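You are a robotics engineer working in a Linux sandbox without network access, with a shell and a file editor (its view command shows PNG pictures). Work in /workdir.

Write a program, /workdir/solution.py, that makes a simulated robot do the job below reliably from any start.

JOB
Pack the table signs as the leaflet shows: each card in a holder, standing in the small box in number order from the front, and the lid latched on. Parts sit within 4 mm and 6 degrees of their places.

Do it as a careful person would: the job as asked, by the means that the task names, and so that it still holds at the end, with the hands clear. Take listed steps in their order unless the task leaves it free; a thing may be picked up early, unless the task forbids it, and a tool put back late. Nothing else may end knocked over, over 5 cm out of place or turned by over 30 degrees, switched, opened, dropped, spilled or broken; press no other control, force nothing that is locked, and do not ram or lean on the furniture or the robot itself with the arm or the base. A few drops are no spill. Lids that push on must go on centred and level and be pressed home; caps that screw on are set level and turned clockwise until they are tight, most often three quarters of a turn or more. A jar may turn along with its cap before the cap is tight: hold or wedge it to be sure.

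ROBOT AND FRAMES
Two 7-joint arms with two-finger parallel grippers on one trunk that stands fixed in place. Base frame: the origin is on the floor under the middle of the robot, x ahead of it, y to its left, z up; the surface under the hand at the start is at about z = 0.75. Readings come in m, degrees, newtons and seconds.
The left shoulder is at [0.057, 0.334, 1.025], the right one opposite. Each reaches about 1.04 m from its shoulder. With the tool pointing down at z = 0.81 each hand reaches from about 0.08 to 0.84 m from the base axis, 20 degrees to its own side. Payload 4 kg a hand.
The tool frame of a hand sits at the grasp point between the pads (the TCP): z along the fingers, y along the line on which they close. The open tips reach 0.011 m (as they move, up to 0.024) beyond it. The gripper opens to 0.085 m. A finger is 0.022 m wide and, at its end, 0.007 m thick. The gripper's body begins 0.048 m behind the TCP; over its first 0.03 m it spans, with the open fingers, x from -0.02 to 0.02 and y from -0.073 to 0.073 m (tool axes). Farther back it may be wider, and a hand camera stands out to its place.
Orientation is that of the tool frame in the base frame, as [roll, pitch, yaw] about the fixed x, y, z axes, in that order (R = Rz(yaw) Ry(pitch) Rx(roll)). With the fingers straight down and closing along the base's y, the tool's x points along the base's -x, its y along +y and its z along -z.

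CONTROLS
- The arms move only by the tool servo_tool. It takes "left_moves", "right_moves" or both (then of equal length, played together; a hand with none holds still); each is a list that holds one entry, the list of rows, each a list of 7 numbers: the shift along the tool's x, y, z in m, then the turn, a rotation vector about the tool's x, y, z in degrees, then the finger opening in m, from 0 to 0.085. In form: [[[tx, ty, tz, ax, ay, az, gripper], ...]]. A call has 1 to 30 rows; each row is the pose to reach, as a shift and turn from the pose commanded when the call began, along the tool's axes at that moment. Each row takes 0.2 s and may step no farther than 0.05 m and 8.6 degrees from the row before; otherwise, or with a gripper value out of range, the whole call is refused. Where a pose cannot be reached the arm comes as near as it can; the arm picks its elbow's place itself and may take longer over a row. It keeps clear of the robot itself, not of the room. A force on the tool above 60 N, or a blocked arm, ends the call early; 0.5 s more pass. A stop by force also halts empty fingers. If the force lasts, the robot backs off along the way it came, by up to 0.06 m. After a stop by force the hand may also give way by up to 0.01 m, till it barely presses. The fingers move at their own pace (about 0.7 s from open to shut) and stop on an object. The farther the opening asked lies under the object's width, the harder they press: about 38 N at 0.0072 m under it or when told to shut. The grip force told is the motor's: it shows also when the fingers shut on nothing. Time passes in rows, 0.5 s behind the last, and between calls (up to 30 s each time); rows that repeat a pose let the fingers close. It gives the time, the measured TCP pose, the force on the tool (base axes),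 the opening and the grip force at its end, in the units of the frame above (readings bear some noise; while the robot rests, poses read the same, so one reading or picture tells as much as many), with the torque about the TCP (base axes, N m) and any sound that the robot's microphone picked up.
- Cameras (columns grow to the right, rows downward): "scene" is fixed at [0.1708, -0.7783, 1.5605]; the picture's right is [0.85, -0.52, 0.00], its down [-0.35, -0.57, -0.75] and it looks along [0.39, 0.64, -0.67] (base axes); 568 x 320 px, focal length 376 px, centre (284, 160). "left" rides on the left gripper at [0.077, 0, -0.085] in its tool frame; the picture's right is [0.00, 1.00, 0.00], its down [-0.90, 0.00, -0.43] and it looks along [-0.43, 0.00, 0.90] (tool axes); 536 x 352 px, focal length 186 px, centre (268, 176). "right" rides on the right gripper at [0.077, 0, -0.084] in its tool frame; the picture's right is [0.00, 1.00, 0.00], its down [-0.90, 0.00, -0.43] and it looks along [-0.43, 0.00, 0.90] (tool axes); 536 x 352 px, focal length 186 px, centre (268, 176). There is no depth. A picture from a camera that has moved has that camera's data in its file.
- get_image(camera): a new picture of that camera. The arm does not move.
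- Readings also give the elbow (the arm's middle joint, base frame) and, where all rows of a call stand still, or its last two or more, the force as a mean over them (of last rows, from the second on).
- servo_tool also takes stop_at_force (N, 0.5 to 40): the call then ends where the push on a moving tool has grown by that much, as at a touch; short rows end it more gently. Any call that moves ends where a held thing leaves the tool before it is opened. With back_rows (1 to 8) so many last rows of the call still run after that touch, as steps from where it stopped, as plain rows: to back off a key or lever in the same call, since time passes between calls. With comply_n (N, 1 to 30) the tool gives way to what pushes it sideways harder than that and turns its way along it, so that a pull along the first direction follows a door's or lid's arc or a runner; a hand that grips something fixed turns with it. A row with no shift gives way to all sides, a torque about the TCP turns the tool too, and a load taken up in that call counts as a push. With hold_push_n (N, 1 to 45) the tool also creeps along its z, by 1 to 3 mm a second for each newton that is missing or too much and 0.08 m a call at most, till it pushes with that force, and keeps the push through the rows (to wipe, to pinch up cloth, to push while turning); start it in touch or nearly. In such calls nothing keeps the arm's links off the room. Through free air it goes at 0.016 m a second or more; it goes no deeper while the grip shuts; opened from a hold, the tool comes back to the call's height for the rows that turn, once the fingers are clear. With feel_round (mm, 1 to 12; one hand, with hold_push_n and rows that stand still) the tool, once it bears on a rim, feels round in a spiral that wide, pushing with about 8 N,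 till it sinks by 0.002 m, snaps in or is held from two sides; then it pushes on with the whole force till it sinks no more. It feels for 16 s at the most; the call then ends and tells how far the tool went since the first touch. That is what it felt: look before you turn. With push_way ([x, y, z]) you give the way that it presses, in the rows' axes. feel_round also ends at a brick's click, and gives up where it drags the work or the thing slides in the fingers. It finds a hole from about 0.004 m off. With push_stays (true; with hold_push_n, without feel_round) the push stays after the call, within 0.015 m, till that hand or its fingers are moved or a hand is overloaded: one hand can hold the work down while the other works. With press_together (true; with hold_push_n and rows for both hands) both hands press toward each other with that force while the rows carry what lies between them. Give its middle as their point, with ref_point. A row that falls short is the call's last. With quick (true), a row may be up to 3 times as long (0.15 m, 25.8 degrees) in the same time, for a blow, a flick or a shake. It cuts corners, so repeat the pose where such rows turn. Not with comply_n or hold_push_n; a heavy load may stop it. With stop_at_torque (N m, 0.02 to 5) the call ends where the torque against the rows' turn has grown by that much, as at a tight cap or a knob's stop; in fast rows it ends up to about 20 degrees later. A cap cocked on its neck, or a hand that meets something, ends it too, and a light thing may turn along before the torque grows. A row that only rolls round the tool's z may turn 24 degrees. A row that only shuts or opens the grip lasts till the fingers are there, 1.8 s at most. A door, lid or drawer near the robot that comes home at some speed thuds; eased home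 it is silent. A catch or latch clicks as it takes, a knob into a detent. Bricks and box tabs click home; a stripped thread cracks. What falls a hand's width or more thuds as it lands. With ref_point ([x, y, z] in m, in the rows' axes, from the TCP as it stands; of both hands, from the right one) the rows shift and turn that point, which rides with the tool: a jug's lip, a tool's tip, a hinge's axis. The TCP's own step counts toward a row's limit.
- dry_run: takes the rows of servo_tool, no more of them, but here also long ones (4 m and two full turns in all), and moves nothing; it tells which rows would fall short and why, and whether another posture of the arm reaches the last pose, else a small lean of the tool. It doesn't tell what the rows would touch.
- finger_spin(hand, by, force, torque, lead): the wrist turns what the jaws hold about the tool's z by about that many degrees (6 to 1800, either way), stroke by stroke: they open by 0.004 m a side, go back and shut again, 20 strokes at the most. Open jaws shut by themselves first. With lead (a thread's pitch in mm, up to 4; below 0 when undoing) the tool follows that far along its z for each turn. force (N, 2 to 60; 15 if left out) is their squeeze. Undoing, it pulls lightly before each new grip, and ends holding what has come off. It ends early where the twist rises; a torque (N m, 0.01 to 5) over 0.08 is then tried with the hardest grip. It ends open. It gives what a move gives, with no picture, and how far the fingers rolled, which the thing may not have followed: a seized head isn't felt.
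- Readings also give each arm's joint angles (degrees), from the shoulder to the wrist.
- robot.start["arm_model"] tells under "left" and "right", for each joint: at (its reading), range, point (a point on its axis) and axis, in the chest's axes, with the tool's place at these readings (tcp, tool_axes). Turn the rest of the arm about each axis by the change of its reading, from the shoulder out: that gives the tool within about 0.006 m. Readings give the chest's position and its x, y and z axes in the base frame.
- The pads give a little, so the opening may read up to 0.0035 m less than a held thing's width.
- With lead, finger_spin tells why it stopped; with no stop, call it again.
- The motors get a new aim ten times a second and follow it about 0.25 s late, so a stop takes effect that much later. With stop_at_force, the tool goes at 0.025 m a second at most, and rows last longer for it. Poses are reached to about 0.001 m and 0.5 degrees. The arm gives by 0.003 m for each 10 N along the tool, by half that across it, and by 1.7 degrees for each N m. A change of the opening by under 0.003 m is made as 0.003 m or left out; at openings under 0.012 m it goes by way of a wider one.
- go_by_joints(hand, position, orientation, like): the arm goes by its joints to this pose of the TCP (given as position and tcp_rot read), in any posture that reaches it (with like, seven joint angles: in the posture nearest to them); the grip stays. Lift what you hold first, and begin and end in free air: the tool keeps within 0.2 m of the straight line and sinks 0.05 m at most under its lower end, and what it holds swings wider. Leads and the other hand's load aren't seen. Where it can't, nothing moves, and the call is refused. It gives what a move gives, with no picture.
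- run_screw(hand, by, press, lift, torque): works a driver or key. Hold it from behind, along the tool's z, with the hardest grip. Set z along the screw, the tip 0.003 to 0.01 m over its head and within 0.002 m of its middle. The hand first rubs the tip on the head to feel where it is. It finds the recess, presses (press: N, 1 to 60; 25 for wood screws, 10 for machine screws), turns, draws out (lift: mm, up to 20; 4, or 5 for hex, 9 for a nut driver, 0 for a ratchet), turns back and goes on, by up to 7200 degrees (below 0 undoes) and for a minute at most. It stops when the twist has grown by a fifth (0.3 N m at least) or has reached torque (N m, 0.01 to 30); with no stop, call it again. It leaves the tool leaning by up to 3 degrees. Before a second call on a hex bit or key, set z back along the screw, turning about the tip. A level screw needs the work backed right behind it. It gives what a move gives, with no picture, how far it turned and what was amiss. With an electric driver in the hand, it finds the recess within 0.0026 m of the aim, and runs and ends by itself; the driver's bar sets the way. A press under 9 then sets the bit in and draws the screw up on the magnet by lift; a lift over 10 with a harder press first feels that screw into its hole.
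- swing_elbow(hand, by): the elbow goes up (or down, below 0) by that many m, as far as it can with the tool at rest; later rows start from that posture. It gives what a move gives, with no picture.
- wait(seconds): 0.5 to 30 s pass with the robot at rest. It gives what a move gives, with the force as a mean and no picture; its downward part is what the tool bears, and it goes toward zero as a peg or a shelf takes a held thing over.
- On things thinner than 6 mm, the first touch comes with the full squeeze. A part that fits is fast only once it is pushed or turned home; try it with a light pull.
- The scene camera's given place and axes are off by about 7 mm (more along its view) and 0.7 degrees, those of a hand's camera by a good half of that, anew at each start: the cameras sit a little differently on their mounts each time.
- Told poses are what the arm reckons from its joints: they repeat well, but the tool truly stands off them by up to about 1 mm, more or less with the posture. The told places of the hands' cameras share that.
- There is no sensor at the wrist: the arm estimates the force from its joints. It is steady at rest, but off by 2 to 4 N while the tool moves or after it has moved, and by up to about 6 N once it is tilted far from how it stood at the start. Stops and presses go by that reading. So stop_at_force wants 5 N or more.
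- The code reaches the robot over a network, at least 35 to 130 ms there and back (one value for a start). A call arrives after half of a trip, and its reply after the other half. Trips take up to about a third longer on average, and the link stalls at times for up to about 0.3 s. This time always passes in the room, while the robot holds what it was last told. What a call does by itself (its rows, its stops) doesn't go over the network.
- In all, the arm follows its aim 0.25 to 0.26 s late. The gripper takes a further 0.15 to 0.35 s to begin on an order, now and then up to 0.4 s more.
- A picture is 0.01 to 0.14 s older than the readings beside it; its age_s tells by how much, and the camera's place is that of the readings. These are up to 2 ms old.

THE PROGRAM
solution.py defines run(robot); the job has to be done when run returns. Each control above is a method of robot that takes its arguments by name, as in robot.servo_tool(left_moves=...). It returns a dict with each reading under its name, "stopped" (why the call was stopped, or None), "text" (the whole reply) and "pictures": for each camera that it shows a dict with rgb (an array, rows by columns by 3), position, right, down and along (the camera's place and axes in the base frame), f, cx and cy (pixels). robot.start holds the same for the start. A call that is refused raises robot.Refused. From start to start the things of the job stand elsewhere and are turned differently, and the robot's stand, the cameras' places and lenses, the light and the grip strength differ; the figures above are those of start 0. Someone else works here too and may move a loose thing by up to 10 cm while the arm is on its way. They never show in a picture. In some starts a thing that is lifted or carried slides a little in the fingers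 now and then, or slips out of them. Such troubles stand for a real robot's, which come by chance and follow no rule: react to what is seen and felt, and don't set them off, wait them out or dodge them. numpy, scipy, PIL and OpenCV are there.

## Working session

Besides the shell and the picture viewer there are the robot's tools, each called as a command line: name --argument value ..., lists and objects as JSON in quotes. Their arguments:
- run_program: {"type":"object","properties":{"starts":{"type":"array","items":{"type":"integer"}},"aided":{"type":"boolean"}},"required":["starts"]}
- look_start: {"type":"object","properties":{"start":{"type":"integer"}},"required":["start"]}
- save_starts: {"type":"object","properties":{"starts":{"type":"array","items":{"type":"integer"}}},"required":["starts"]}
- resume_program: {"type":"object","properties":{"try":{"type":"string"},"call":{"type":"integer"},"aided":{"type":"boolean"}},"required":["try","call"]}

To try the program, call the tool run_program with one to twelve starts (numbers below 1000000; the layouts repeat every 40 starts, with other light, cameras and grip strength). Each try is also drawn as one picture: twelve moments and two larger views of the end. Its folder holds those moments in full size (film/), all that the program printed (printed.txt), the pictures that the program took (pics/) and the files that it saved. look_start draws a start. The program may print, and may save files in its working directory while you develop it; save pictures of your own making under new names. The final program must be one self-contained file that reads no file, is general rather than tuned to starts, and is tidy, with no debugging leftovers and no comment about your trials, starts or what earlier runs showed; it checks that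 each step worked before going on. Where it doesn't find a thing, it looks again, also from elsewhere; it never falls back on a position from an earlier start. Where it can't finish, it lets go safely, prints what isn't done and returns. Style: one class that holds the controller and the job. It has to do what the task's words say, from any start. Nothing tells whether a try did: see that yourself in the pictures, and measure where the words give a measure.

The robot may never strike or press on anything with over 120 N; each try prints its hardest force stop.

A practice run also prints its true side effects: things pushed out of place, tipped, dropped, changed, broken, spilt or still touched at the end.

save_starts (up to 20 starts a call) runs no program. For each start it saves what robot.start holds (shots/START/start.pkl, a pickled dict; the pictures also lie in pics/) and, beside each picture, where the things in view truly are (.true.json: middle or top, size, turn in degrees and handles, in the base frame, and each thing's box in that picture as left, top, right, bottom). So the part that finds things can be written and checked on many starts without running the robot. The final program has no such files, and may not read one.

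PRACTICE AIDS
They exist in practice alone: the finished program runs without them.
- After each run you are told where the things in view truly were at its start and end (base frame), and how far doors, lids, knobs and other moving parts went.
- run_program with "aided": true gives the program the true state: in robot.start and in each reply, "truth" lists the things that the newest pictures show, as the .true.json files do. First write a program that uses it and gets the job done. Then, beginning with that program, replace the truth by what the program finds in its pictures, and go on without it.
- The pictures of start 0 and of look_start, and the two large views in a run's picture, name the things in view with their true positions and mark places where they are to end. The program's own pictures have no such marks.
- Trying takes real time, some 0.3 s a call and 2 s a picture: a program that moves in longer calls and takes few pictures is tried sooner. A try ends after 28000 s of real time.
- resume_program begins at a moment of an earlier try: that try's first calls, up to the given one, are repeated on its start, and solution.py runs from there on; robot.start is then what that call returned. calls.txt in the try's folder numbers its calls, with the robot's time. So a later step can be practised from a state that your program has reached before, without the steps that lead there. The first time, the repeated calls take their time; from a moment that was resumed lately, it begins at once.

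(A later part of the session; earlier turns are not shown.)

```bash
cd /workdir; ls; wc -l src/*.py; sed -n 1,330p src/main.py
```

```text
dev
ed.py
lay.py
lay2.py
mk.sh
mont.py
p
pics
rot.py
rs.py
runs
shots
sn.py
solution.py
src
start0
up.py
v
    97 src/dev.py
  1125 src/main.py
   839 src/main_v1.py
   984 src/main_v2.py
     3 src/r.py
    14 src/x1.py
    23 src/x2.py
     3 src/x3.py
    21 src/x4.py
    23 src/x5.py
    19 src/x6.py
  3151 total
"""Packs the four table signs into the small box in number order and latches the lid on.

Lengths are in millimetres, angles in degrees, and poses are 4 x 4 matrices in the base frame. A thing's frame lies
in the middle of its foot, z up. Things are found by fitting models of their edges to the hand cameras' pictures.
"""
from itertools import cycle, product, takewhile
from types import SimpleNamespace

import cv2
import numpy as np
from numpy.linalg import inv, norm
from scipy.spatial import ConvexHull
from scipy.spatial.transform import Rotation

SIDE = {"left": 1, "right": -1}
OTHER = {"left": "right", "right": "left"}
TABLE = 750.0
CLEAR = 925.0  # a hand travels with its TCP at least this high
OPEN = 85.0
TIP = 24.0  # how far the shut fingers reach beyond the TCP
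REACH = (303.0, 722.0)  # from the shoulder to the wrist
FOCAL, CENTRE = 186.2, (267.5, 175.5)
ATTEMPTS = 8

BAYS = {"red": -61.5, "yellow": -20.5, "green": 20.5, "blue": 61.5}  # cards 1 to 4, from the front of the box
VIEWPOINTS = (  # place, heading and lean of the left hand; the right one mirrors them
    ((505, 350, 1060, 0, 22), (505, 130, 1060, 0, 35)), ((570, 330, 1050, -20, 30), (540, 130, 1020, -15, 25)),
    ((500, 400, 1045, -60, 35), (520, 170, 1020, -40, 35)))


# Geometry


def shift(x=0.0, y=0.0, z=0.0):
    pose = np.eye(4)
    pose[:3, 3] = x, y, z
    return pose


def turn(axes, degrees):
    pose = np.eye(4)
    pose[:3, :3] = Rotation.from_euler(axes, degrees, degrees=True).as_matrix()
    return pose


def nudges(steps):
    """Poses for rows of a shift and a rotation vector."""
    steps = np.array(steps, float)
    poses = np.tile(np.eye(4), (len(steps), 1, 1))
    poses[:, :3, 3] = steps[:, :3]
    poses[:, :3, :3] = Rotation.from_rotvec(steps[:, 3:], degrees=True).as_matrix()
    return poses


def offset(pose, reference):
    """The shift and rotation vector that lead from reference to pose."""
    step = inv(reference) @ pose
    return np.r_[step[:3, 3], Rotation.from_matrix(step[:3, :3]).as_rotvec(degrees=True)]


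def apart(pose, other):
    return norm((pose - other)[:3, 3])


def yaw_of(pose):
    return np.degrees(np.arctan2(pose[1, 0], pose[0, 0]))


def level(pose, z):
    return shift(*pose[:2, 3], z) @ turn("z", yaw_of(pose))


def facing(pose, heading):
    """Of the two frames that fit a thing with two like ends, the one whose x is nearer to heading."""
    return pose if np.cos(np.radians(yaw_of(pose) - heading)) >= 0 else pose @ turn("z", 180)


def tool(heading=0.0, lean=0.0):
    """The tool pointing down with its camera toward heading, the fingers leaning that way."""
    return turn("ZY", (heading, -lean)) @ turn("x", 180)


def pinch(height, lean, along=0.0):
    """The tool, in a thing's frame, with the shut fingertips at this height on the thing's xz plane."""
    return shift(along, 0, height) @ tool(0, lean) @ shift(z=-TIP)


def attitude(pose):
    """A tool pose as place, tilt and heading: blending these never winds the wrist the wrong way round."""
    rotation = Rotation.from_matrix(pose[:3, :3] * (1, -1, -1))
    heading = 2 * np.degrees(np.arctan2(*rotation.as_quat(canonical=True)[2:]))
    tilt = (Rotation.from_euler("z", -heading, degrees=True) * rotation).as_rotvec(degrees=True)
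    return np.r_[pose[:3, 3], tilt[:2], heading]


def from_attitude(values):
    return shift(*values[:3]) @ turn("z", values[5]) @ nudges([(0, 0, 0, *values[3:5], 0)])[0] @ tool()


def stretch(hand, pose):
    """The way from the shoulder to the wrist."""
    return (pose @ (0, 0, -309.5, 1))[:3] - (60, 330 * SIDE[hand], 1025)


def reaches(hand, *poses):
    return all(REACH[0] <= norm(stretch(hand, pose)) <= REACH[1] for pose in poses)


def within_reach(hand, pose):
    """The nearest pose at the same height that the hand reaches."""
    x, y, z = stretch(hand, pose)
    scale = np.sqrt(np.clip(x * x + y * y + z * z, REACH[0] ** 2, REACH[1] ** 2) - z * z) / np.hypot(x, y) - 1
    return shift(x * scale, y * scale) @ pose


def gripper_balls(opening):
    """Balls (middle, radius) that cover the gripper, its camera and the wrist."""
    half = opening / 2
    balls = np.array([(0, 8 + half, 13, 12), (0, 20 + half, -27, 16), (0, 36 + 0.7 * half, -45, 18),
                      (0, 50 + 0.4 * half, -62, 18), (-42, 0, -95, 23), (85, 0, -100, 24), (58, 30, -152, 26),
                      (0, 0, -120, 42), (0, 0, -180, 42), (0, 0, -240, 45), (0, 0, -310, 55)])
    return np.r_[balls, balls * (1, -1, 1, 1)]


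def clearance(balls, pose, blocks):
    """The least room between balls that ride with pose and blocks (frame, half sizes)."""
    least = np.inf
    for where, size in blocks:
        relative = inv(where) @ pose
        middles = np.abs(balls[:, :3] @ relative[:3, :3].T + relative[:3, 3])
        least = min(least, (norm(np.maximum(middles - size, 0), axis=1) - balls[:, 3]).min())
    return least


HOLDER_BALLS = np.array([(x, 0, 5, 20) for x in range(-60, 61, 15)], float)


# Vision


def edges(*lines, mirror="", spacing=15.0):
    """A model: probes (point, direction, normal) along lines given as start, end and the way to the lighter side."""
    probes = []
    for line in lines:
        start, end, light = np.reshape(line, (3, 3)).astype(float)
        count = 3 + int(norm(end - start) / spacing)
        probes += [(start + (end - start) * (k + 0.5) / count, end - start, light) for k in range(count)]
    probes = np.array(probes)
    for axis in mirror:
        probes = np.r_[probes, probes * [-1 if name == axis else 1 for name in "xyz"]]
    normals = np.cross(probes[:, 1], probes[:, 2])
    probes[:, 2] = normals / norm(normals, axis=1, keepdims=True)
    return np.dstack([probes, np.tile((1, 0, 0), (len(probes), 1))]).astype(np.float32)


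def placed(model, pose):
    return model @ pose.T.astype(np.float32)


FINGERS = edges(
    (9.8, -46.5, 8.7, 9.6, -43.3, 9.0, 1, 0, 0), (6.6, -42.7, 10.8, -5.3, -42.7, 10.9, 0, 1, 0),
    (-10.9, -42.6, -0.1, -11.0, -42.7, -22.9, 0, 1, 0), (6.7, -56.0, -22.7, 6.7, -55.9, -1.5, 1, -1, 0),
    (6.8, -66.2, -33.0, 6.7, -61.0, -31.1, 1, 0, 1), (12.0, -71.3, -59.5, 11.6, -74.2, -39.0, 1, -1, 0),
    (-12.0, -61.9, -41.7, -11.9, -60.7, -50.7, -1, 1, 0), (17.0, -33.9, -62.2, 16.8, -40.3, -54.7, 0, -1, -1),
    (16.4, -31.8, -46.4, 16.6, -21.7, -58.2, 0, 1, 1), (9.7, -14.1, -48.3, 9.7, -7.5, -48.4, 0, 0, 1),
    (9.7, -5.8, -49.0, 9.7, -1.7, -50.1, 0, 0, 1), mirror="y", spacing=4)
BOX = edges(
    (104.5, 0, 93, 104.5, 78, 93, -1, 0, 0), (48, 98.3, 93, 84, 98.3, 93, 0, -1, 0),
    (102.5, 87, 93, 93.5, 96.3, 93, -1, -1, 0), (91, 0, 93, 91, 74, 93, 1, 0, 0), (0, 85, 93, 80, 85, 93, 0, 1, 0),
    (41, 90, 79, 41, 108, 79, 1, 0, 0), (48, 90, 79, 48, 108, 79, -1, 0, 0),
    (0, 79.5, 14, 63, 79.5, 14, 0, -1, 0), mirror="xy")
HANDLE = edges(
    (0, 7.8, 32, 36, 7.8, 32, 0, 1, 0), (41, 0, 35.5, 41, 4, 35.5, 1, 0, 0), (41, 0, 9.5, 41, 4, 9.5, 1, 0, 0),
    mirror="xy")
LID = np.r_[HANDLE, edges(
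    (102.3, 42, 14, 102.3, 86, 14, -1, 0, 0), (0, 109.3, 12.5, 80, 109.3, 12.5, 0, -1, 0),
    (99.5, 97, 13, 90, 106.5, 13, -1, -1, 0), mirror="xy")]
SEAT = shift(z=81) @ turn("z", 90)  # the lid in the box's frame
SHUT_BOX = placed(LID, SEAT)
HOLDER_OUTLINE = edges(
    (0, 18.3, 4, 73, 18.3, 4, 0, -1, 0), (74, 0, 4.5, 74, 17, 4.5, -1, 0, 0), (0, 4.5, 62, 73, 4.5, 62, 0, -1, 0),
    (74.3, 0, 10, 74.3, 0, 58, -1, 0, 0), (74.5, 0, 62, 74.5, 3.5, 62, -1, 0, 0), mirror="xy")
HOLDER = np.r_[HOLDER_OUTLINE, edges((0, 2.5, 62, 73, 2.5, 62, 0, 1, 0), mirror="xy")]
HOLDER_SIDE = edges(
    (0, 0, 63.5, 73, 0, 63.5, 0, 0, -1), (74.8, 3, 8, 74.8, 3, 60, -1, 0, 0), (0, 18, -0.8, 73, 18, -0.8, 0, 0, 1),
    (0, 18, 5.2, 73, 18, 5.2, 0, 0, -1), (74.5, 4, 2.5, 74.5, 17, 2.5, -1, 0, 0), mirror="x")
TOPPLED = shift(0, 30, 18.6) @ turn("x", 104)  # a holder on its side, in a level frame
CARD_HEADER = edges(
    (0, 0, 70.3, 69, 0, 70.3, 0, 0, -1), (0, 0, 56, 69, 0, 56, 0, 0, 1), (70, 0, 57, 70, 0, 69, -1, 0, 0), mirror="x")
CARD_TOP = np.r_[CARD_HEADER, edges(
    (0, 1.1, 70, 69, 1.1, 70, 0, -1, 0), (70, 0, 70, 70, 0.5, 70, -1, 0, 0), mirror="xy")]
CARD_FACE = np.r_[CARD_HEADER, edges(
    (0, 0, 4.7, 69, 0, 4.7, 0, 0, -1), (0, 0, -0.2, 69, 0, -0.2, 0, 0, 1), (70, 0, 1, 70, 0, 4, -1, 0, 0), mirror="x")]
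LYING = shift(35, 0, 1) @ turn("z", -90) @ turn("x", 90)  # a card in a level frame whose x runs from header to foot
CARD_FLAT = placed(CARD_FACE, LYING)
EDGE = edges((0, 0, 0, 0, 300, 0, 1, 0, 0), mirror="y", spacing=8)
LATCH_CORNERS = np.array([(38.5, -3, -1.5), (38.5, 2.5, -1.5), (37.5, -13, 29), (39, -1.5, 31), (21, 13, 23)])

random = np.random.default_rng(0)


def outline(camera, corners, shape, zoom=1):
    """The picture's mask of the convex body whose corners are given for positive x and mirrored."""
    seen = (np.r_[corners, np.multiply(corners, (-1, 1, 1))] - camera[:3, 3]) @ camera[:3, :3]
    pixels = (CENTRE + FOCAL * seen[:, :2] / seen[:, 2:] + 0.5) * zoom - 0.5
    return cv2.fillConvexPoly(np.zeros(shape, np.uint8), cv2.convexHull(np.rint(pixels).astype(np.int32)), 1)


def finger_mask(mount, gap, shape):
    """1 where the camera sees past the fingers."""
    half = gap / 2
    tip = TIP - 13 * (half / 42.5) ** 2.7
    knuckle = [(11, half, tip - 38), (8, half + 23, tip - 42)]
    parts = ([(11, half, tip), (11, half + 8, tip), (8, half + 15, tip - 14)] + knuckle,
             [(12, 62 + 0.3 * half, tip - 80.5 + 0.6 * half), (17, 8 + 0.35 * half, -56)] + knuckle,
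             [(11, 0, -47), (11, 40, -47), (22, 40, -70), (22, 0, -70)])
    hidden = sum(outline(mount, np.multiply(part, (1, side, 1)), shape) for part in parts for side in (1, -1))
    return cv2.erode(np.float32(hidden == 0), np.ones((7, 7), np.uint8), borderValue=0)


def view_of(rgb, camera, clear):
    return SimpleNamespace(rgb=rgb.astype(np.float32), camera=camera, clear=clear, slopes={})


def shade(view, kind):
    """The picture as one channel in which pale plastic, anything bright or one card's colour is light."""
    light = np.log(view.rgb + 15)
    if kind == "pale":
        return light[..., 2]
    if kind == "bright":
        return light.max(2)
    lit = light[light[..., 1] > np.median(light[..., 1])]
    r, g, b = (light - np.median(lit - lit[:, 1:2], axis=0)).transpose(2, 0, 1)
    excess = {"red": r - np.maximum(g, b), "yellow": np.minimum(r, g) - b,
              "green": 2 * (g - np.maximum(r, b)), "blue": 1.5 * (b - np.maximum(r, g))}[kind]
    return 0.25 * np.maximum(excess, 0)


def without(view, model, poses):
    """The view with the edges of things that are known already masked out."""
    clear = view.clear.copy()
    for pose in poses:
        point, along, _ = placed(model, inv(view.camera) @ pose)[..., :3].transpose(1, 0, 2)
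        ends = point[:, None] + (along / norm(along, axis=1, keepdims=True))[:, None] * ((-6,), (6,))
        pixels = CENTRE + FOCAL * ends[..., :2] / np.maximum(ends[..., 2:], 1)
        cv2.polylines(clear, np.rint(pixels).astype(np.int32), False, 0, 3)
    return view_of(view.rgb, view.camera, clear)


def slopes(view, kind, blur):
    """The gradient over its local strength, and as a third channel where it counts."""
    if (kind, blur) not in view.slopes:
        gy, gx = np.gradient(cv2.GaussianBlur(shade(view, kind), (0, 0), blur))
        strength = 1.5 * np.sqrt(cv2.GaussianBlur(gx * gx + gy * gy, (0, 0), 2 * blur + 1) + (0.012 / blur) ** 2)
        view.slopes[kind, blur] = np.dstack([gx / strength, gy / strength, np.ones_like(gx)]) * view.clear[..., None]
    return view.slopes[kind, blur]


def responses(view, model, poses, kind, blur):
    """For each pose and probe: how well the picture shows that edge, and how far it could."""
    relative = (inv(view.camera) @ poses)[:, :3].astype(np.float32).transpose(1, 0, 2)
    point, along, normal = (relative @ model[:, k].T for k in range(3))
    depth = np.maximum(point[2], 1)
    side = np.clip(10 * (point * normal).sum(0) / norm(point, axis=0), -1, 1)
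    across = point[1] * along[2] - point[2] * along[1], point[2] * along[0] - point[0] * along[2]
    slope = cv2.remap(slopes(view, kind, blur), FOCAL * point[0] / depth + CENTRE[0],
                      FOCAL * point[1] / depth + CENTRE[1], cv2.INTER_LINEAR)
    found = (slope[..., 0] * across[0] + slope[..., 1] * across[1]) * side / (np.hypot(*across) + 1e-6)
    return found, slope[..., 2] * np.abs(side)


def score(views, model, poses, kind, blur):
    parts = np.array_split(poses, len(poses) // 1000 + 1)
    return np.concatenate([sum(responses(view, model, part, kind, blur)[0].mean(1) for view in views)
                           for part in parts])


def match(views, model, pose, kind="pale"):
    """The quality of a fit, from 0 to about 1."""
    found, visible = np.sum([responses(view, model, pose[None], kind, 0.8) for view in views], axis=(0, 2, 3))
    return found / max(visible, 0.2 * len(model))


def best(fits):
    return max(fits, key=lambda fit: fit[1])


def refine(views, model, pose, spread, kind="pale", samples=1500, rounds=12, prior=0.002):
    """The best fit within plus or minus spread (shifts and turns) of pose, and its quality."""
    steps = random.uniform(-1, 1, (samples, 6))
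    steps[0] = 0
    for k in range(rounds):
        marks = score(views, model, pose @ nudges(steps * spread), kind, 1.6 if k < 2 else 0.8)
        kept = steps[np.argsort(prior * (steps ** 2).sum(1) - marks)[:max(40 - 3 * k, 20)]]
        a, b, c = kept[random.integers(len(kept), size=(3, 250))]
        bred = a + (b - c) * random.random((250, 1)) + random.normal(size=a.shape) * 0.15 * 0.7 ** k
        steps = np.r_[kept, np.clip(bred, -1, 1)]
    pose = pose @ nudges(steps[:1] * spread)[0]
    return pose, match(views, model, pose, kind)


def sift(views, model, middle, steps, kind, count):
    """Of very many steps from middle, the few distinct poses that fit best."""
    mixed = random.permutation(model)
    for probes, keep in ((20, 25000), (60, 3000), (len(model), 3000)):
        parts = np.array_split(steps, len(steps) // 20000 + 1)
        marks = np.concatenate([score(views, mixed[:probes], middle @ nudges(part), kind, 1.6) for part in parts])
        steps = steps[np.argsort(-marks)[:keep]]
    poses = []
    while len(steps) and len(poses) < count:
        poses.append(middle @ nudges(steps[:1])[0])
        steps = steps[norm((steps - steps[0])[:, :3], axis=1) > 20]
    return poses


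def search(views, model, middle, span, turns, kind="pale", count=3):
    """Fits from all over a level rectangle (half sizes span), turned by up to turns degrees."""
    grid = np.meshgrid(np.arange(-span[0], span[0], 6), np.arange(-span[1], span[1], 6), np.arange(-turns, turns, 5))
    x, y, yaw = (axis.ravel() for axis in grid)
    poses = sift(views, model, middle, np.c_[x, y, np.zeros((len(x), 3)), yaw], kind, count)
    return [refine(views, model, pose, (9, 9, 0, 0, 0, 6), kind, samples=500) for pose in poses]


def search_askew(views, model, middle, span, turns, kind="pale"):
    """Fits of a thing that is turned about all three axes, with its middle and its lowest point within span."""
    points = model[:, 0, :3]
    corners = points[ConvexHull(points, qhull_options="QJ").vertices]
    rotation = Rotation.from_euler("xyz", random.uniform(-1, 1, (1000000, 3)) * turns, degrees=True)
    place = random.uniform(-1, 1, (len(rotation), 3)) * span - rotation.apply(corners.mean(0)) * (1, 1, 0)
    place[:, 2] -= (rotation.as_matrix()[:, 2].astype(np.float32) @ corners.T).min(1)
```

```bash
cd /workdir; sed -n 330,720p src/main.py
```

```text
    place[:, 2] -= (rotation.as_matrix()[:, 2].astype(np.float32) @ corners.T).min(1)
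    poses = sift(views, model, middle, np.c_[place, rotation.as_rotvec(degrees=True)], kind, 6)
    poses = [refine(views, model, pose, (25, 7, 7, 12, 6, 6), kind)[0] for pose in poses]
    return [refine(views, model, pose, (8, 4, 8, 6, 5, 3), kind, rounds=20) for pose in poses]


def locate(views, model, guess, least, name, kind="pale", fine=(3, 3, 4, 0, 0, 1.5)):
    """The pose of a thing that should stand about at guess."""
    rough, _ = refine(views, model, guess, (25, 25, 0, 0, 0, 8), kind, samples=4000)
    pose, quality = refine(views, model, rough, fine, kind)
    require(quality > least, f"the {name} is not where it was seen")
    return pose


def calibrate(rgb):
    """Where a hand's camera truly sits in the tool frame, from its picture of the open fingers."""
    nominal = shift(76.8, 0, -84.6) @ turn("xyz", (-25.5, 0, 90))
    views = [view_of(rgb, nominal, np.ones(rgb.shape[:2], np.float32))]
    rough, _ = refine(views, FINGERS, np.eye(4), (13, 13, 13, 0, 0, 0), samples=20000, rounds=4)
    fingers, _ = refine(views, FINGERS, rough, (2, 2, 2, 1.2, 1.2, 1.2), rounds=18, prior=0.01)
    return inv(fingers) @ nominal


def latch_angle(view, box, hand):
    """How far the black latch on that hand's side stands open, by its silhouette."""
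    bright = view.rgb.max(2)
    dark = cv2.resize(np.clip(2.2 - 4 * bright / np.percentile(bright, 75), -1, 1), None, fx=3, fy=3)
    hinge = box @ turn("z", 90 - 90 * SIDE[hand]) @ shift(0, 107.5, 74)

    def darkness(angle):
        return dark[outline(inv(hinge @ turn("x", -angle)) @ view.camera, LATCH_CORNERS, dark.shape, 3) > 0].sum()

    return max(range(-6, 168, 2), key=darkness)


def require(condition, trouble):
    if not condition:
        raise RuntimeError(trouble)


class Packer:
    """The controller and the job. A step that goes wrong raises RuntimeError and is tried again after a new look."""

    def __init__(self, robot):
        self.robot = robot
        self.state = dict(robot.start)
        self.mount = {hand: calibrate(robot.start["pictures"][hand]["rgb"]) for hand in SIDE}
        self.aim = {hand: self.pose(hand) for hand in SIDE}
        self.opening = dict.fromkeys(SIDE, OPEN)
        self.held = {}  # for a hand that holds something, that thing's pose in the tool frame
        self.clicks = 0
        self.viewpoints = cycle(VIEWPOINTS)
        self.overview = []
        self.inspection = {}  # views into the box since the hands last moved
        self.box = None
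        self.covered = False  # whether the lid is known to sit on the box
        self.edge = None  # the table's front edge, x pointing onto the table
        self.holders = []
        self.cards = {}  # the cards that stand in the rack
        self.slots = {}  # the holders that stand in their bays, in the box's frame

    # Readings and motion

    def note(self, reply):
        self.state.update(reply)
        self.clicks += reply["text"].count("click")
        return reply

    def pose(self, hand):
        return shift(*np.multiply(self.state[hand + "_position"], 1000)) @ turn("xyz", self.state[hand + "_tcp_rot"])

    def gap(self, hand):
        return self.state[hand + "_finger_gap"] * 1000

    def force(self, hand):
        return np.array(self.state[hand + "_force"])

    def look(self, hand):
        """A picture taken with the hand at rest."""
        for _ in range(3):
            before = self.pose(hand)
            rgb = self.note(self.robot.get_image(camera=hand))["pictures"][hand]["rgb"]
            if norm(offset(self.pose(hand), before) * (1, 1, 1, 3, 3, 3)) < 0.8:
                break
        clear = finger_mask(self.mount[hand], self.gap(hand), rgb.shape[:2])
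        return view_of(rgb, self.pose(hand) @ self.mount[hand], clear)

    def path(self, hand, poses, step):
        """Poses, one for each row, that lead from the hand's aim through the given ones."""
        rows = [self.aim[hand]]
        for pose in poses:
            start, end = attitude(rows[-1]), attitude(pose)
            count = int(max(norm((end - start)[:3]) / step, norm((end - start)[3:]) / 6)) + 1
            for count in range(count, 4 * count + 4):
                leg = [within_reach(hand, from_attitude(values)) for values in np.linspace(start, end, count + 1)[1:]]
                if max(map(apart, rows[-1:] + leg, leg)) < 48:
                    break
            rows += leg
        return rows[1:]

    def play(self, paths, pressing=False, **options):
        """Runs hands through paths of equal length; False if a touch that was to be expected ended them."""
        for first in range(0, max(map(len, paths.values())), 30):
            moves = {}
            for hand, poses in paths.items():
                steps = np.array([offset(pose, self.aim[hand]) for pose in poses[first:first + 30]])
                rows = np.c_[steps[:, :3] / 1000, steps[:, 3:], np.full(len(steps), self.opening[hand] / 1000)]
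                moves[hand + "_moves"] = [rows.tolist()]
            self.inspection = {}
            stopped = self.note(self.robot.servo_tool(**moves, **options))["stopped"]
            for hand, poses in paths.items():
                self.settle(hand, poses[first:first + 30][-1], stopped, pressing)
            for hand in list(self.held):
                if self.gap(hand) < 0.6:
                    del self.held[hand]
                    raise RuntimeError(f"the {hand} hand lost what it held")
            if stopped:
                require(pressing or "stop_at_force" in options, stopped)
                return False
        return True

    def settle(self, hand, goal, stopped, pressing):
        """Keeps track of the pose commanded, from which the next call's rows count."""
        if not (stopped or pressing) and apart(self.pose(hand), goal) > 3:
            self.note(self.robot.wait(seconds=0.5))
        miss = offset(self.pose(hand), goal)
        pressing = pressing or norm(self.force(hand)) > 10
        share = 1.0 if stopped else 0.0 if pressing else 1.0 if norm(miss[:3]) > 3 else 0.3
        self.aim[hand] = goal @ nudges([miss * share])[0]
        require(stopped or pressing or norm(miss[:3]) < 20, f"the {hand} arm fell short")

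    def move(self, hand, *poses, step=40, **options):
        return self.play({hand: self.path(hand, poses, step)}, **options)

    def fingers(self, hand, opening):
        self.opening[hand] = opening
        self.play({hand: [self.aim[hand]]}, pressing=True)

    def rise(self, hand, height):
        if self.aim[hand][2, 3] < height - 10:
            self.move(hand, shift(z=height - self.aim[hand][2, 3]) @ self.aim[hand], step=30)

    def travel(self, hand, pose, opening=OPEN):
        """Goes up, across and down to pose, or as near to it as the hand reaches."""
        height = CLEAR + 20 * (hand in self.held)
        self.rise(hand, height - 15)
        swing, lift = self.state[hand + "_joint angles"][:2]
        if abs(swing) > 110 or lift < -3:
            self.home(hand)
        if hand not in self.held:
            self.opening[hand] = opening
        self.move(hand, *(shift(z=max(0, height - end[2, 3])) @ end for end in (self.aim[hand], pose)), pose)

    def home(self, hand):
        """Brings the arm into the posture from which it works."""
        self.rise(hand, 1040)
        self.note(self.robot.go_by_joints(hand=hand, position=[0.42, 0.42 * SIDE[hand], 1.12],
                                          orientation=[180, 0, 0], like=[-14, 5, 0, 85, 0, 90, 14]))
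        self.aim[hand] = self.pose(hand)

    def park(self, hand):
        pose = shift(440, 490 * SIDE[hand], 1010) @ tool(-30 * SIDE[hand], 10)
        if apart(self.aim[hand], pose) > 5:
            self.travel(hand, pose)

    def grasp(self, hand, thing, width):
        """Shuts the fingers on a thing of this width that stands at this pose."""
        self.fingers(hand, 0)
        if abs(self.gap(hand) - width) > 0.6 + 0.1 * width:
            self.fingers(hand, width + 12)
            self.move(hand, self.aim[hand] @ shift(z=-40), step=15)
            raise RuntimeError(f"the {hand} hand did not get a proper grip")
        self.held[hand] = inv(self.pose(hand)) @ thing
        self.held[hand][1, 3] *= abs(self.held[hand][1, 1]) < 0.5  # the fingers centre what they hold upright

    def carried(self, hand):
        return self.pose(hand) @ self.held[hand]

    def release(self, hand, opening, back):
        del self.held[hand]
        self.fingers(hand, opening)
        self.move(hand, self.aim[hand] @ shift(z=-back), step=15)

    def approach(self, hand, *poses, step=12):
        """Goes on gently; on a touch it backs off and the step has failed."""
        start = self.aim[hand]
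        if not self.move(hand, *poses, step=step, stop_at_force=10):
            self.move(hand, start, step=15)
            raise RuntimeError(f"something is in the way of the {hand} hand")

    def carry(self, hand, *poses, step=30, **options):
        """Moves the held thing through these poses."""
        return self.move(hand, *(pose @ inv(self.held[hand]) for pose in poses), step=step, **options)

    def set_down(self, hand, place):
        """Lowers the held thing till it touches; tells how far over its place it then should be."""
        self.carry(hand, shift(z=-10) @ place, step=5, stop_at_force=6)
        return (self.carried(hand) - place)[2, 3]

    def seat(self, hand, place):
        """Sets the held thing into a snug place, feeling round if it lands on an edge; True if it went in."""
        height = self.set_down(hand, place)
        if not 7 < height < 19:
            return height <= 7
        self.move(hand, shift(z=4) @ self.aim[hand])
        self.play({hand: [self.aim[hand]] * 3}, pressing=True, hold_push_n=8, feel_round=6,
                  push_way=(-self.aim[hand][2, :3]).tolist())
        self.aim[hand] = self.pose(hand)
        return (self.carried(hand) - place)[2, 3] < height - 6

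    # Looking

    def survey(self):
        """Looks over the whole table with both hands, from other places each time, and finds the things."""
        hands = sorted(SIDE, key=lambda hand: SIDE[hand] * self.aim[hand][1, 3])
        views = []
        for (x, y, z, heading, lean), hand in product(next(self.viewpoints), hands):
            self.travel(hand, shift(x, y * SIDE[hand], z) @ tool(heading * SIDE[hand], lean))
            views.append(self.look(hand))
        box, quality = best(search(views, BOX, shift(620, -150, TABLE), (250, 280), 45))
        if quality < 0.35:
            box, quality = best(search(views, SHUT_BOX, shift(620, -150, TABLE), (250, 280), 45) + [(box, quality)])
        if quality > 0.3:
            self.box = box
        require(self.box is not None, "the box is not to be seen")
        self.edge, quality = refine(views, EDGE, shift(450, 0, TABLE), (170, 0, 0, 0, 0, 3), "bright", samples=4000)
        require(quality > 0.4, "the table's edge is not to be seen")
        self.cards = {}
        for colour in BAYS:
            card, quality = best(search(views, CARD_TOP, shift(620, 260, TABLE + 6), (270, 220), 50, colour))
            if quality > 0.27:
                self.cards[colour] = card
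        self.overview = views
        self.holders = []
        if self.missing():
            self.find_holders()

    def missing(self):
        """How many holders are not accounted for."""
        return max(0, len(BAYS) - len(self.slots) - len(self.held) - len(self.holders))

    def add_holders(self, fits, least):
        for holder, quality in sorted(fits, key=lambda fit: -fit[1]):
            gaps = [apart(holder @ shift(z=31), other @ shift(z=31)) for other in self.holders + self.seated()]
            if self.missing() and quality > least and min(gaps, default=np.inf) > 25:
                self.holders.append(holder)

    def find_holders(self):
        """Finds the holders that stand on the table, then those in the bays, and last any that have fallen."""
        fits = search(self.overview, HOLDER_OUTLINE, shift(700, 50, TABLE), (350, 400), 90, count=24)
        self.add_holders([fit for fit in fits if apart(fit[0], self.box) > 115], 0.42)
        if self.held or not self.missing():
            return
        self.check_bays()
        views = [without(view, HOLDER, self.holders + self.seated()) for view in self.overview + self.inspect("right")]
        if self.missing():
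            fits = search(views[:4], placed(HOLDER_SIDE, TOPPLED), self.lane(), (250, 250), 180)
            self.add_holders([(flat @ TOPPLED, quality) for flat, quality in fits], 0.5)
        for middle, span in ((self.box @ shift(z=9), (80, 60, 6)), (self.lane(), (110, 130, 3))):
            if self.missing():
                self.add_holders(search_askew(views, HOLDER_OUTLINE, middle @ turn("z", 90), span, (40, 60, 30)), 0.37)

    def find_box(self, views):
        self.box = locate(views, BOX, level(self.box, TABLE), 0.42, "box")

    def inspect(self, hand):
        """Two views into the box from above."""
        if hand not in self.inspection:
            self.park(OTHER[hand])
            first, second = (self.box @ shift(x, y * SIDE[hand], 155) @ tool(-90 * SIDE[hand], 22)
                             for x, y in ((35, 15), (-35, 35)))
            self.travel(hand, first)
            views = [self.look(hand)]
            self.move(hand, second)
            views.append(self.look(hand))
            self.inspection[hand] = views
        return self.inspection[hand]

    def seated(self):
        return [self.box @ slot for slot in self.slots.values()]

    def obstacles(self, but=None):
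        blocks = [(card, (72, 18, 70)) for card in self.cards.values()]
        for side in (self.box, self.box @ turn("z", 180)):
            blocks += [(side @ shift(97, 0), (7, 98, 95)), (side @ shift(0, 91), (104, 7, 95)),
                       (side @ shift(0, 115), (45, 17, 80))]
        for holder in self.holders + self.seated():
            if holder is not but:
                blocks += [(holder @ shift(z=31), (74, 5, 31)), (holder @ shift(z=2), (74, 18, 3))]
        return blocks

    def lane(self):
        """The middle of the free strip of table between the box and the rack."""
        left = min([card[1, 3] - 35 for card in self.cards.values()] + [self.box[1, 3] + 350])
        return shift(self.edge[0, 3] + 160, (self.box[1, 3] + 130 + left) / 2, TABLE)

    def free_spot(self, hand):
        """A place in the lane where the hand can stand its holder, and from where the right hand can take it."""
        grip, blocks, lane = inv(self.held[hand]), self.obstacles(), self.lane()
        heading, stance = yaw_of(self.carried(hand)), np.eye(4)
        if abs(grip[1, 2]) > 0.5:  # held by its foot, it is let go a little tipped and rights itself
            heading, stance = 90, shift(y=-18) @ turn("x", 28) @ shift(y=18)

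        def cost(spot):
            room = min(clearance(HOLDER_BALLS, spot, blocks), clearance(gripper_balls(16), spot @ grip, blocks))
            far = max(0, norm(stretch("right", level(spot, TABLE) @ tool(90, 20))) - 660)
            return (1000 * (not reaches(hand, spot @ grip, shift(z=40) @ spot @ grip))
                    + 20 * max(0, 20 - room) + 2 * far + apart(spot, lane))

        return min((facing(lane @ shift(x, y) @ turn("z", yaw_of(self.box) + 90), heading) @ stance
                    for x, y in product(range(-105, 91, 15), range(-30, 31, 15))), key=cost)

    def pick_up(self, thing, grips, width, model, kind="pale"):
        """Takes a thing that lies askew by the handiest of these grips, rolled a little where room is short."""
        blocks, plans = self.obstacles(), []
        for hand, grip, roll in product(SIDE, grips, range(-30, 31, 10)):
            around = grip @ shift(z=10) @ turn("x", roll) @ shift(z=-10)
            way = thing @ around, thing @ around @ shift(z=-45), shift(z=70) @ thing @ around
            *_, sideways, forward, heading = attitude(way[0])
            if reaches(hand, *way) and -150 < SIDE[hand] * heading < 110:
                room = min(clearance(gripper_balls(width + 16), pose, blocks) for pose in way)
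                strain = 0.5 * np.hypot(sideways, forward + 10) + 0.1 * abs(heading + 45 * SIDE[hand])
                if room > -8:
                    plans.append((6 * max(0, 6 - room) + abs(roll) + strain + abs(grip[0, 3]) / 10, hand, around, grip))
        require(plans, "no hand can get at what has fallen")
        _, hand, around, grip = min(plans, key=lambda plan: plan[0])
        self.park(OTHER[hand])
        self.travel(hand, thing @ around @ shift(z=-70))
        thing, quality = refine([self.look(hand)], model, thing, (4, 4, 3, 2, 2, 2), kind)
        require(quality > 0.25, "what has fallen is not where it was seen")
        self.fingers(hand, width + 16)
        self.approach(hand, thing @ around @ shift(z=-45), thing @ around)
        self.grasp(hand, thing @ around @ inv(grip), width)
        self.move(hand, shift(z=70) @ self.aim[hand], step=15)
        return hand

    # Holders

    def bay(self, colour):
        return self.box @ shift(BAYS[colour], 0, 4) @ turn("z", 90)

    def bay_entry(self, colour):
        """How a holder is held in its bay: in the outer bays it leans inward, so the hand clears the rim."""
        lean = -10 * np.sign(BAYS[colour]) * (abs(BAYS[colour]) > 41)
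        return self.bay(colour) @ shift(z=18 * np.sin(np.radians(abs(lean)))) @ turn("x", lean)

    def reaches_bay(self, hand, colour, grip):
        entry = self.bay_entry(colour) @ grip
        return hand == "right" and grip[2, 2] < -0.9 and reaches(hand, entry, shift(z=100) @ entry)

    @staticmethod
    def holder_way(holder, grip, roll):
        """The tool round a holder's top, and the holder tipped by roll on its foot's edge to meet that tool."""
        top, edge = shift(z=62), shift(y=-18 * np.sign(roll))
        around = holder @ top @ turn("x", roll) @ shift(y=-roll / 5) @ inv(top) @ grip
        return around, holder @ edge @ turn("x", roll) @ inv(edge)

    def plan_holder(self, holder, colour):
        """The hand, the holder's frame for it, the grip and the roll that take a holder with least ado."""
        blocks, plans = self.obstacles(but=holder), []
        for hand, roll, lean, along in product(SIDE, range(0, 37, 6), (0, 9, 18, 25), (0, -25, 25)):
            outward = holder[:2, 3] - (60, 330 * SIDE[hand])
            heading = np.degrees(np.arctan2(outward[1], outward[0])) - 25 * SIDE[hand]
            thing = facing(holder, np.clip(heading, -60, 60))
            roll *= np.sign(thing[:2, 1] @ outward)
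            grip = pinch(41, lean, along)
            around, tipped = self.holder_way(thing, grip, roll)
            if reaches(hand, around, shift(z=15) @ tipped @ grip):
                room = min(clearance(gripper_balls(36), pose, blocks) for pose in (around, tipped @ grip))
                cost = abs(roll) + 0.1 * lean + 0.25 * abs(along) + max(0, 12 - room)
                if room > 3:
                    plans.append((cost + 20 * (not self.reaches_bay(hand, colour, grip)), hand, thing, grip, roll))
        return plans and min(plans, key=lambda plan: plan[0])[1:]

    def take_holder(self, colour):
        """Takes the handiest holder; one that has fallen comes last, or first if it is in the box."""
        def rank(holder):
            return apart(holder, self.lane()) + (holder[2, 2] < 0.999) * (-1000 if apart(holder, self.box) < 115 else 1000)

        for holder in sorted(self.holders, key=rank):
            plan = holder[2, 2] < 0.999 or self.plan_holder(holder, colour)
            if plan:
                self.holders = [other for other in self.holders if other is not holder]
                return self.stand_up(holder) if plan is True else self.lift_holder(*plan)
        raise RuntimeError("no holder is to be seen that a hand can get at")

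    def stand_up(self, holder):
        """Puts a fallen holder on its foot again."""
        if holder[2, 2] < 0:
            side = shift(0, 6, 2.5) @ turn("x", -90)
            grips = [side @ turn("z", end) @ pinch(0, 0, along) for end, along in product((0, 180), range(-45, 46, 15))]
```

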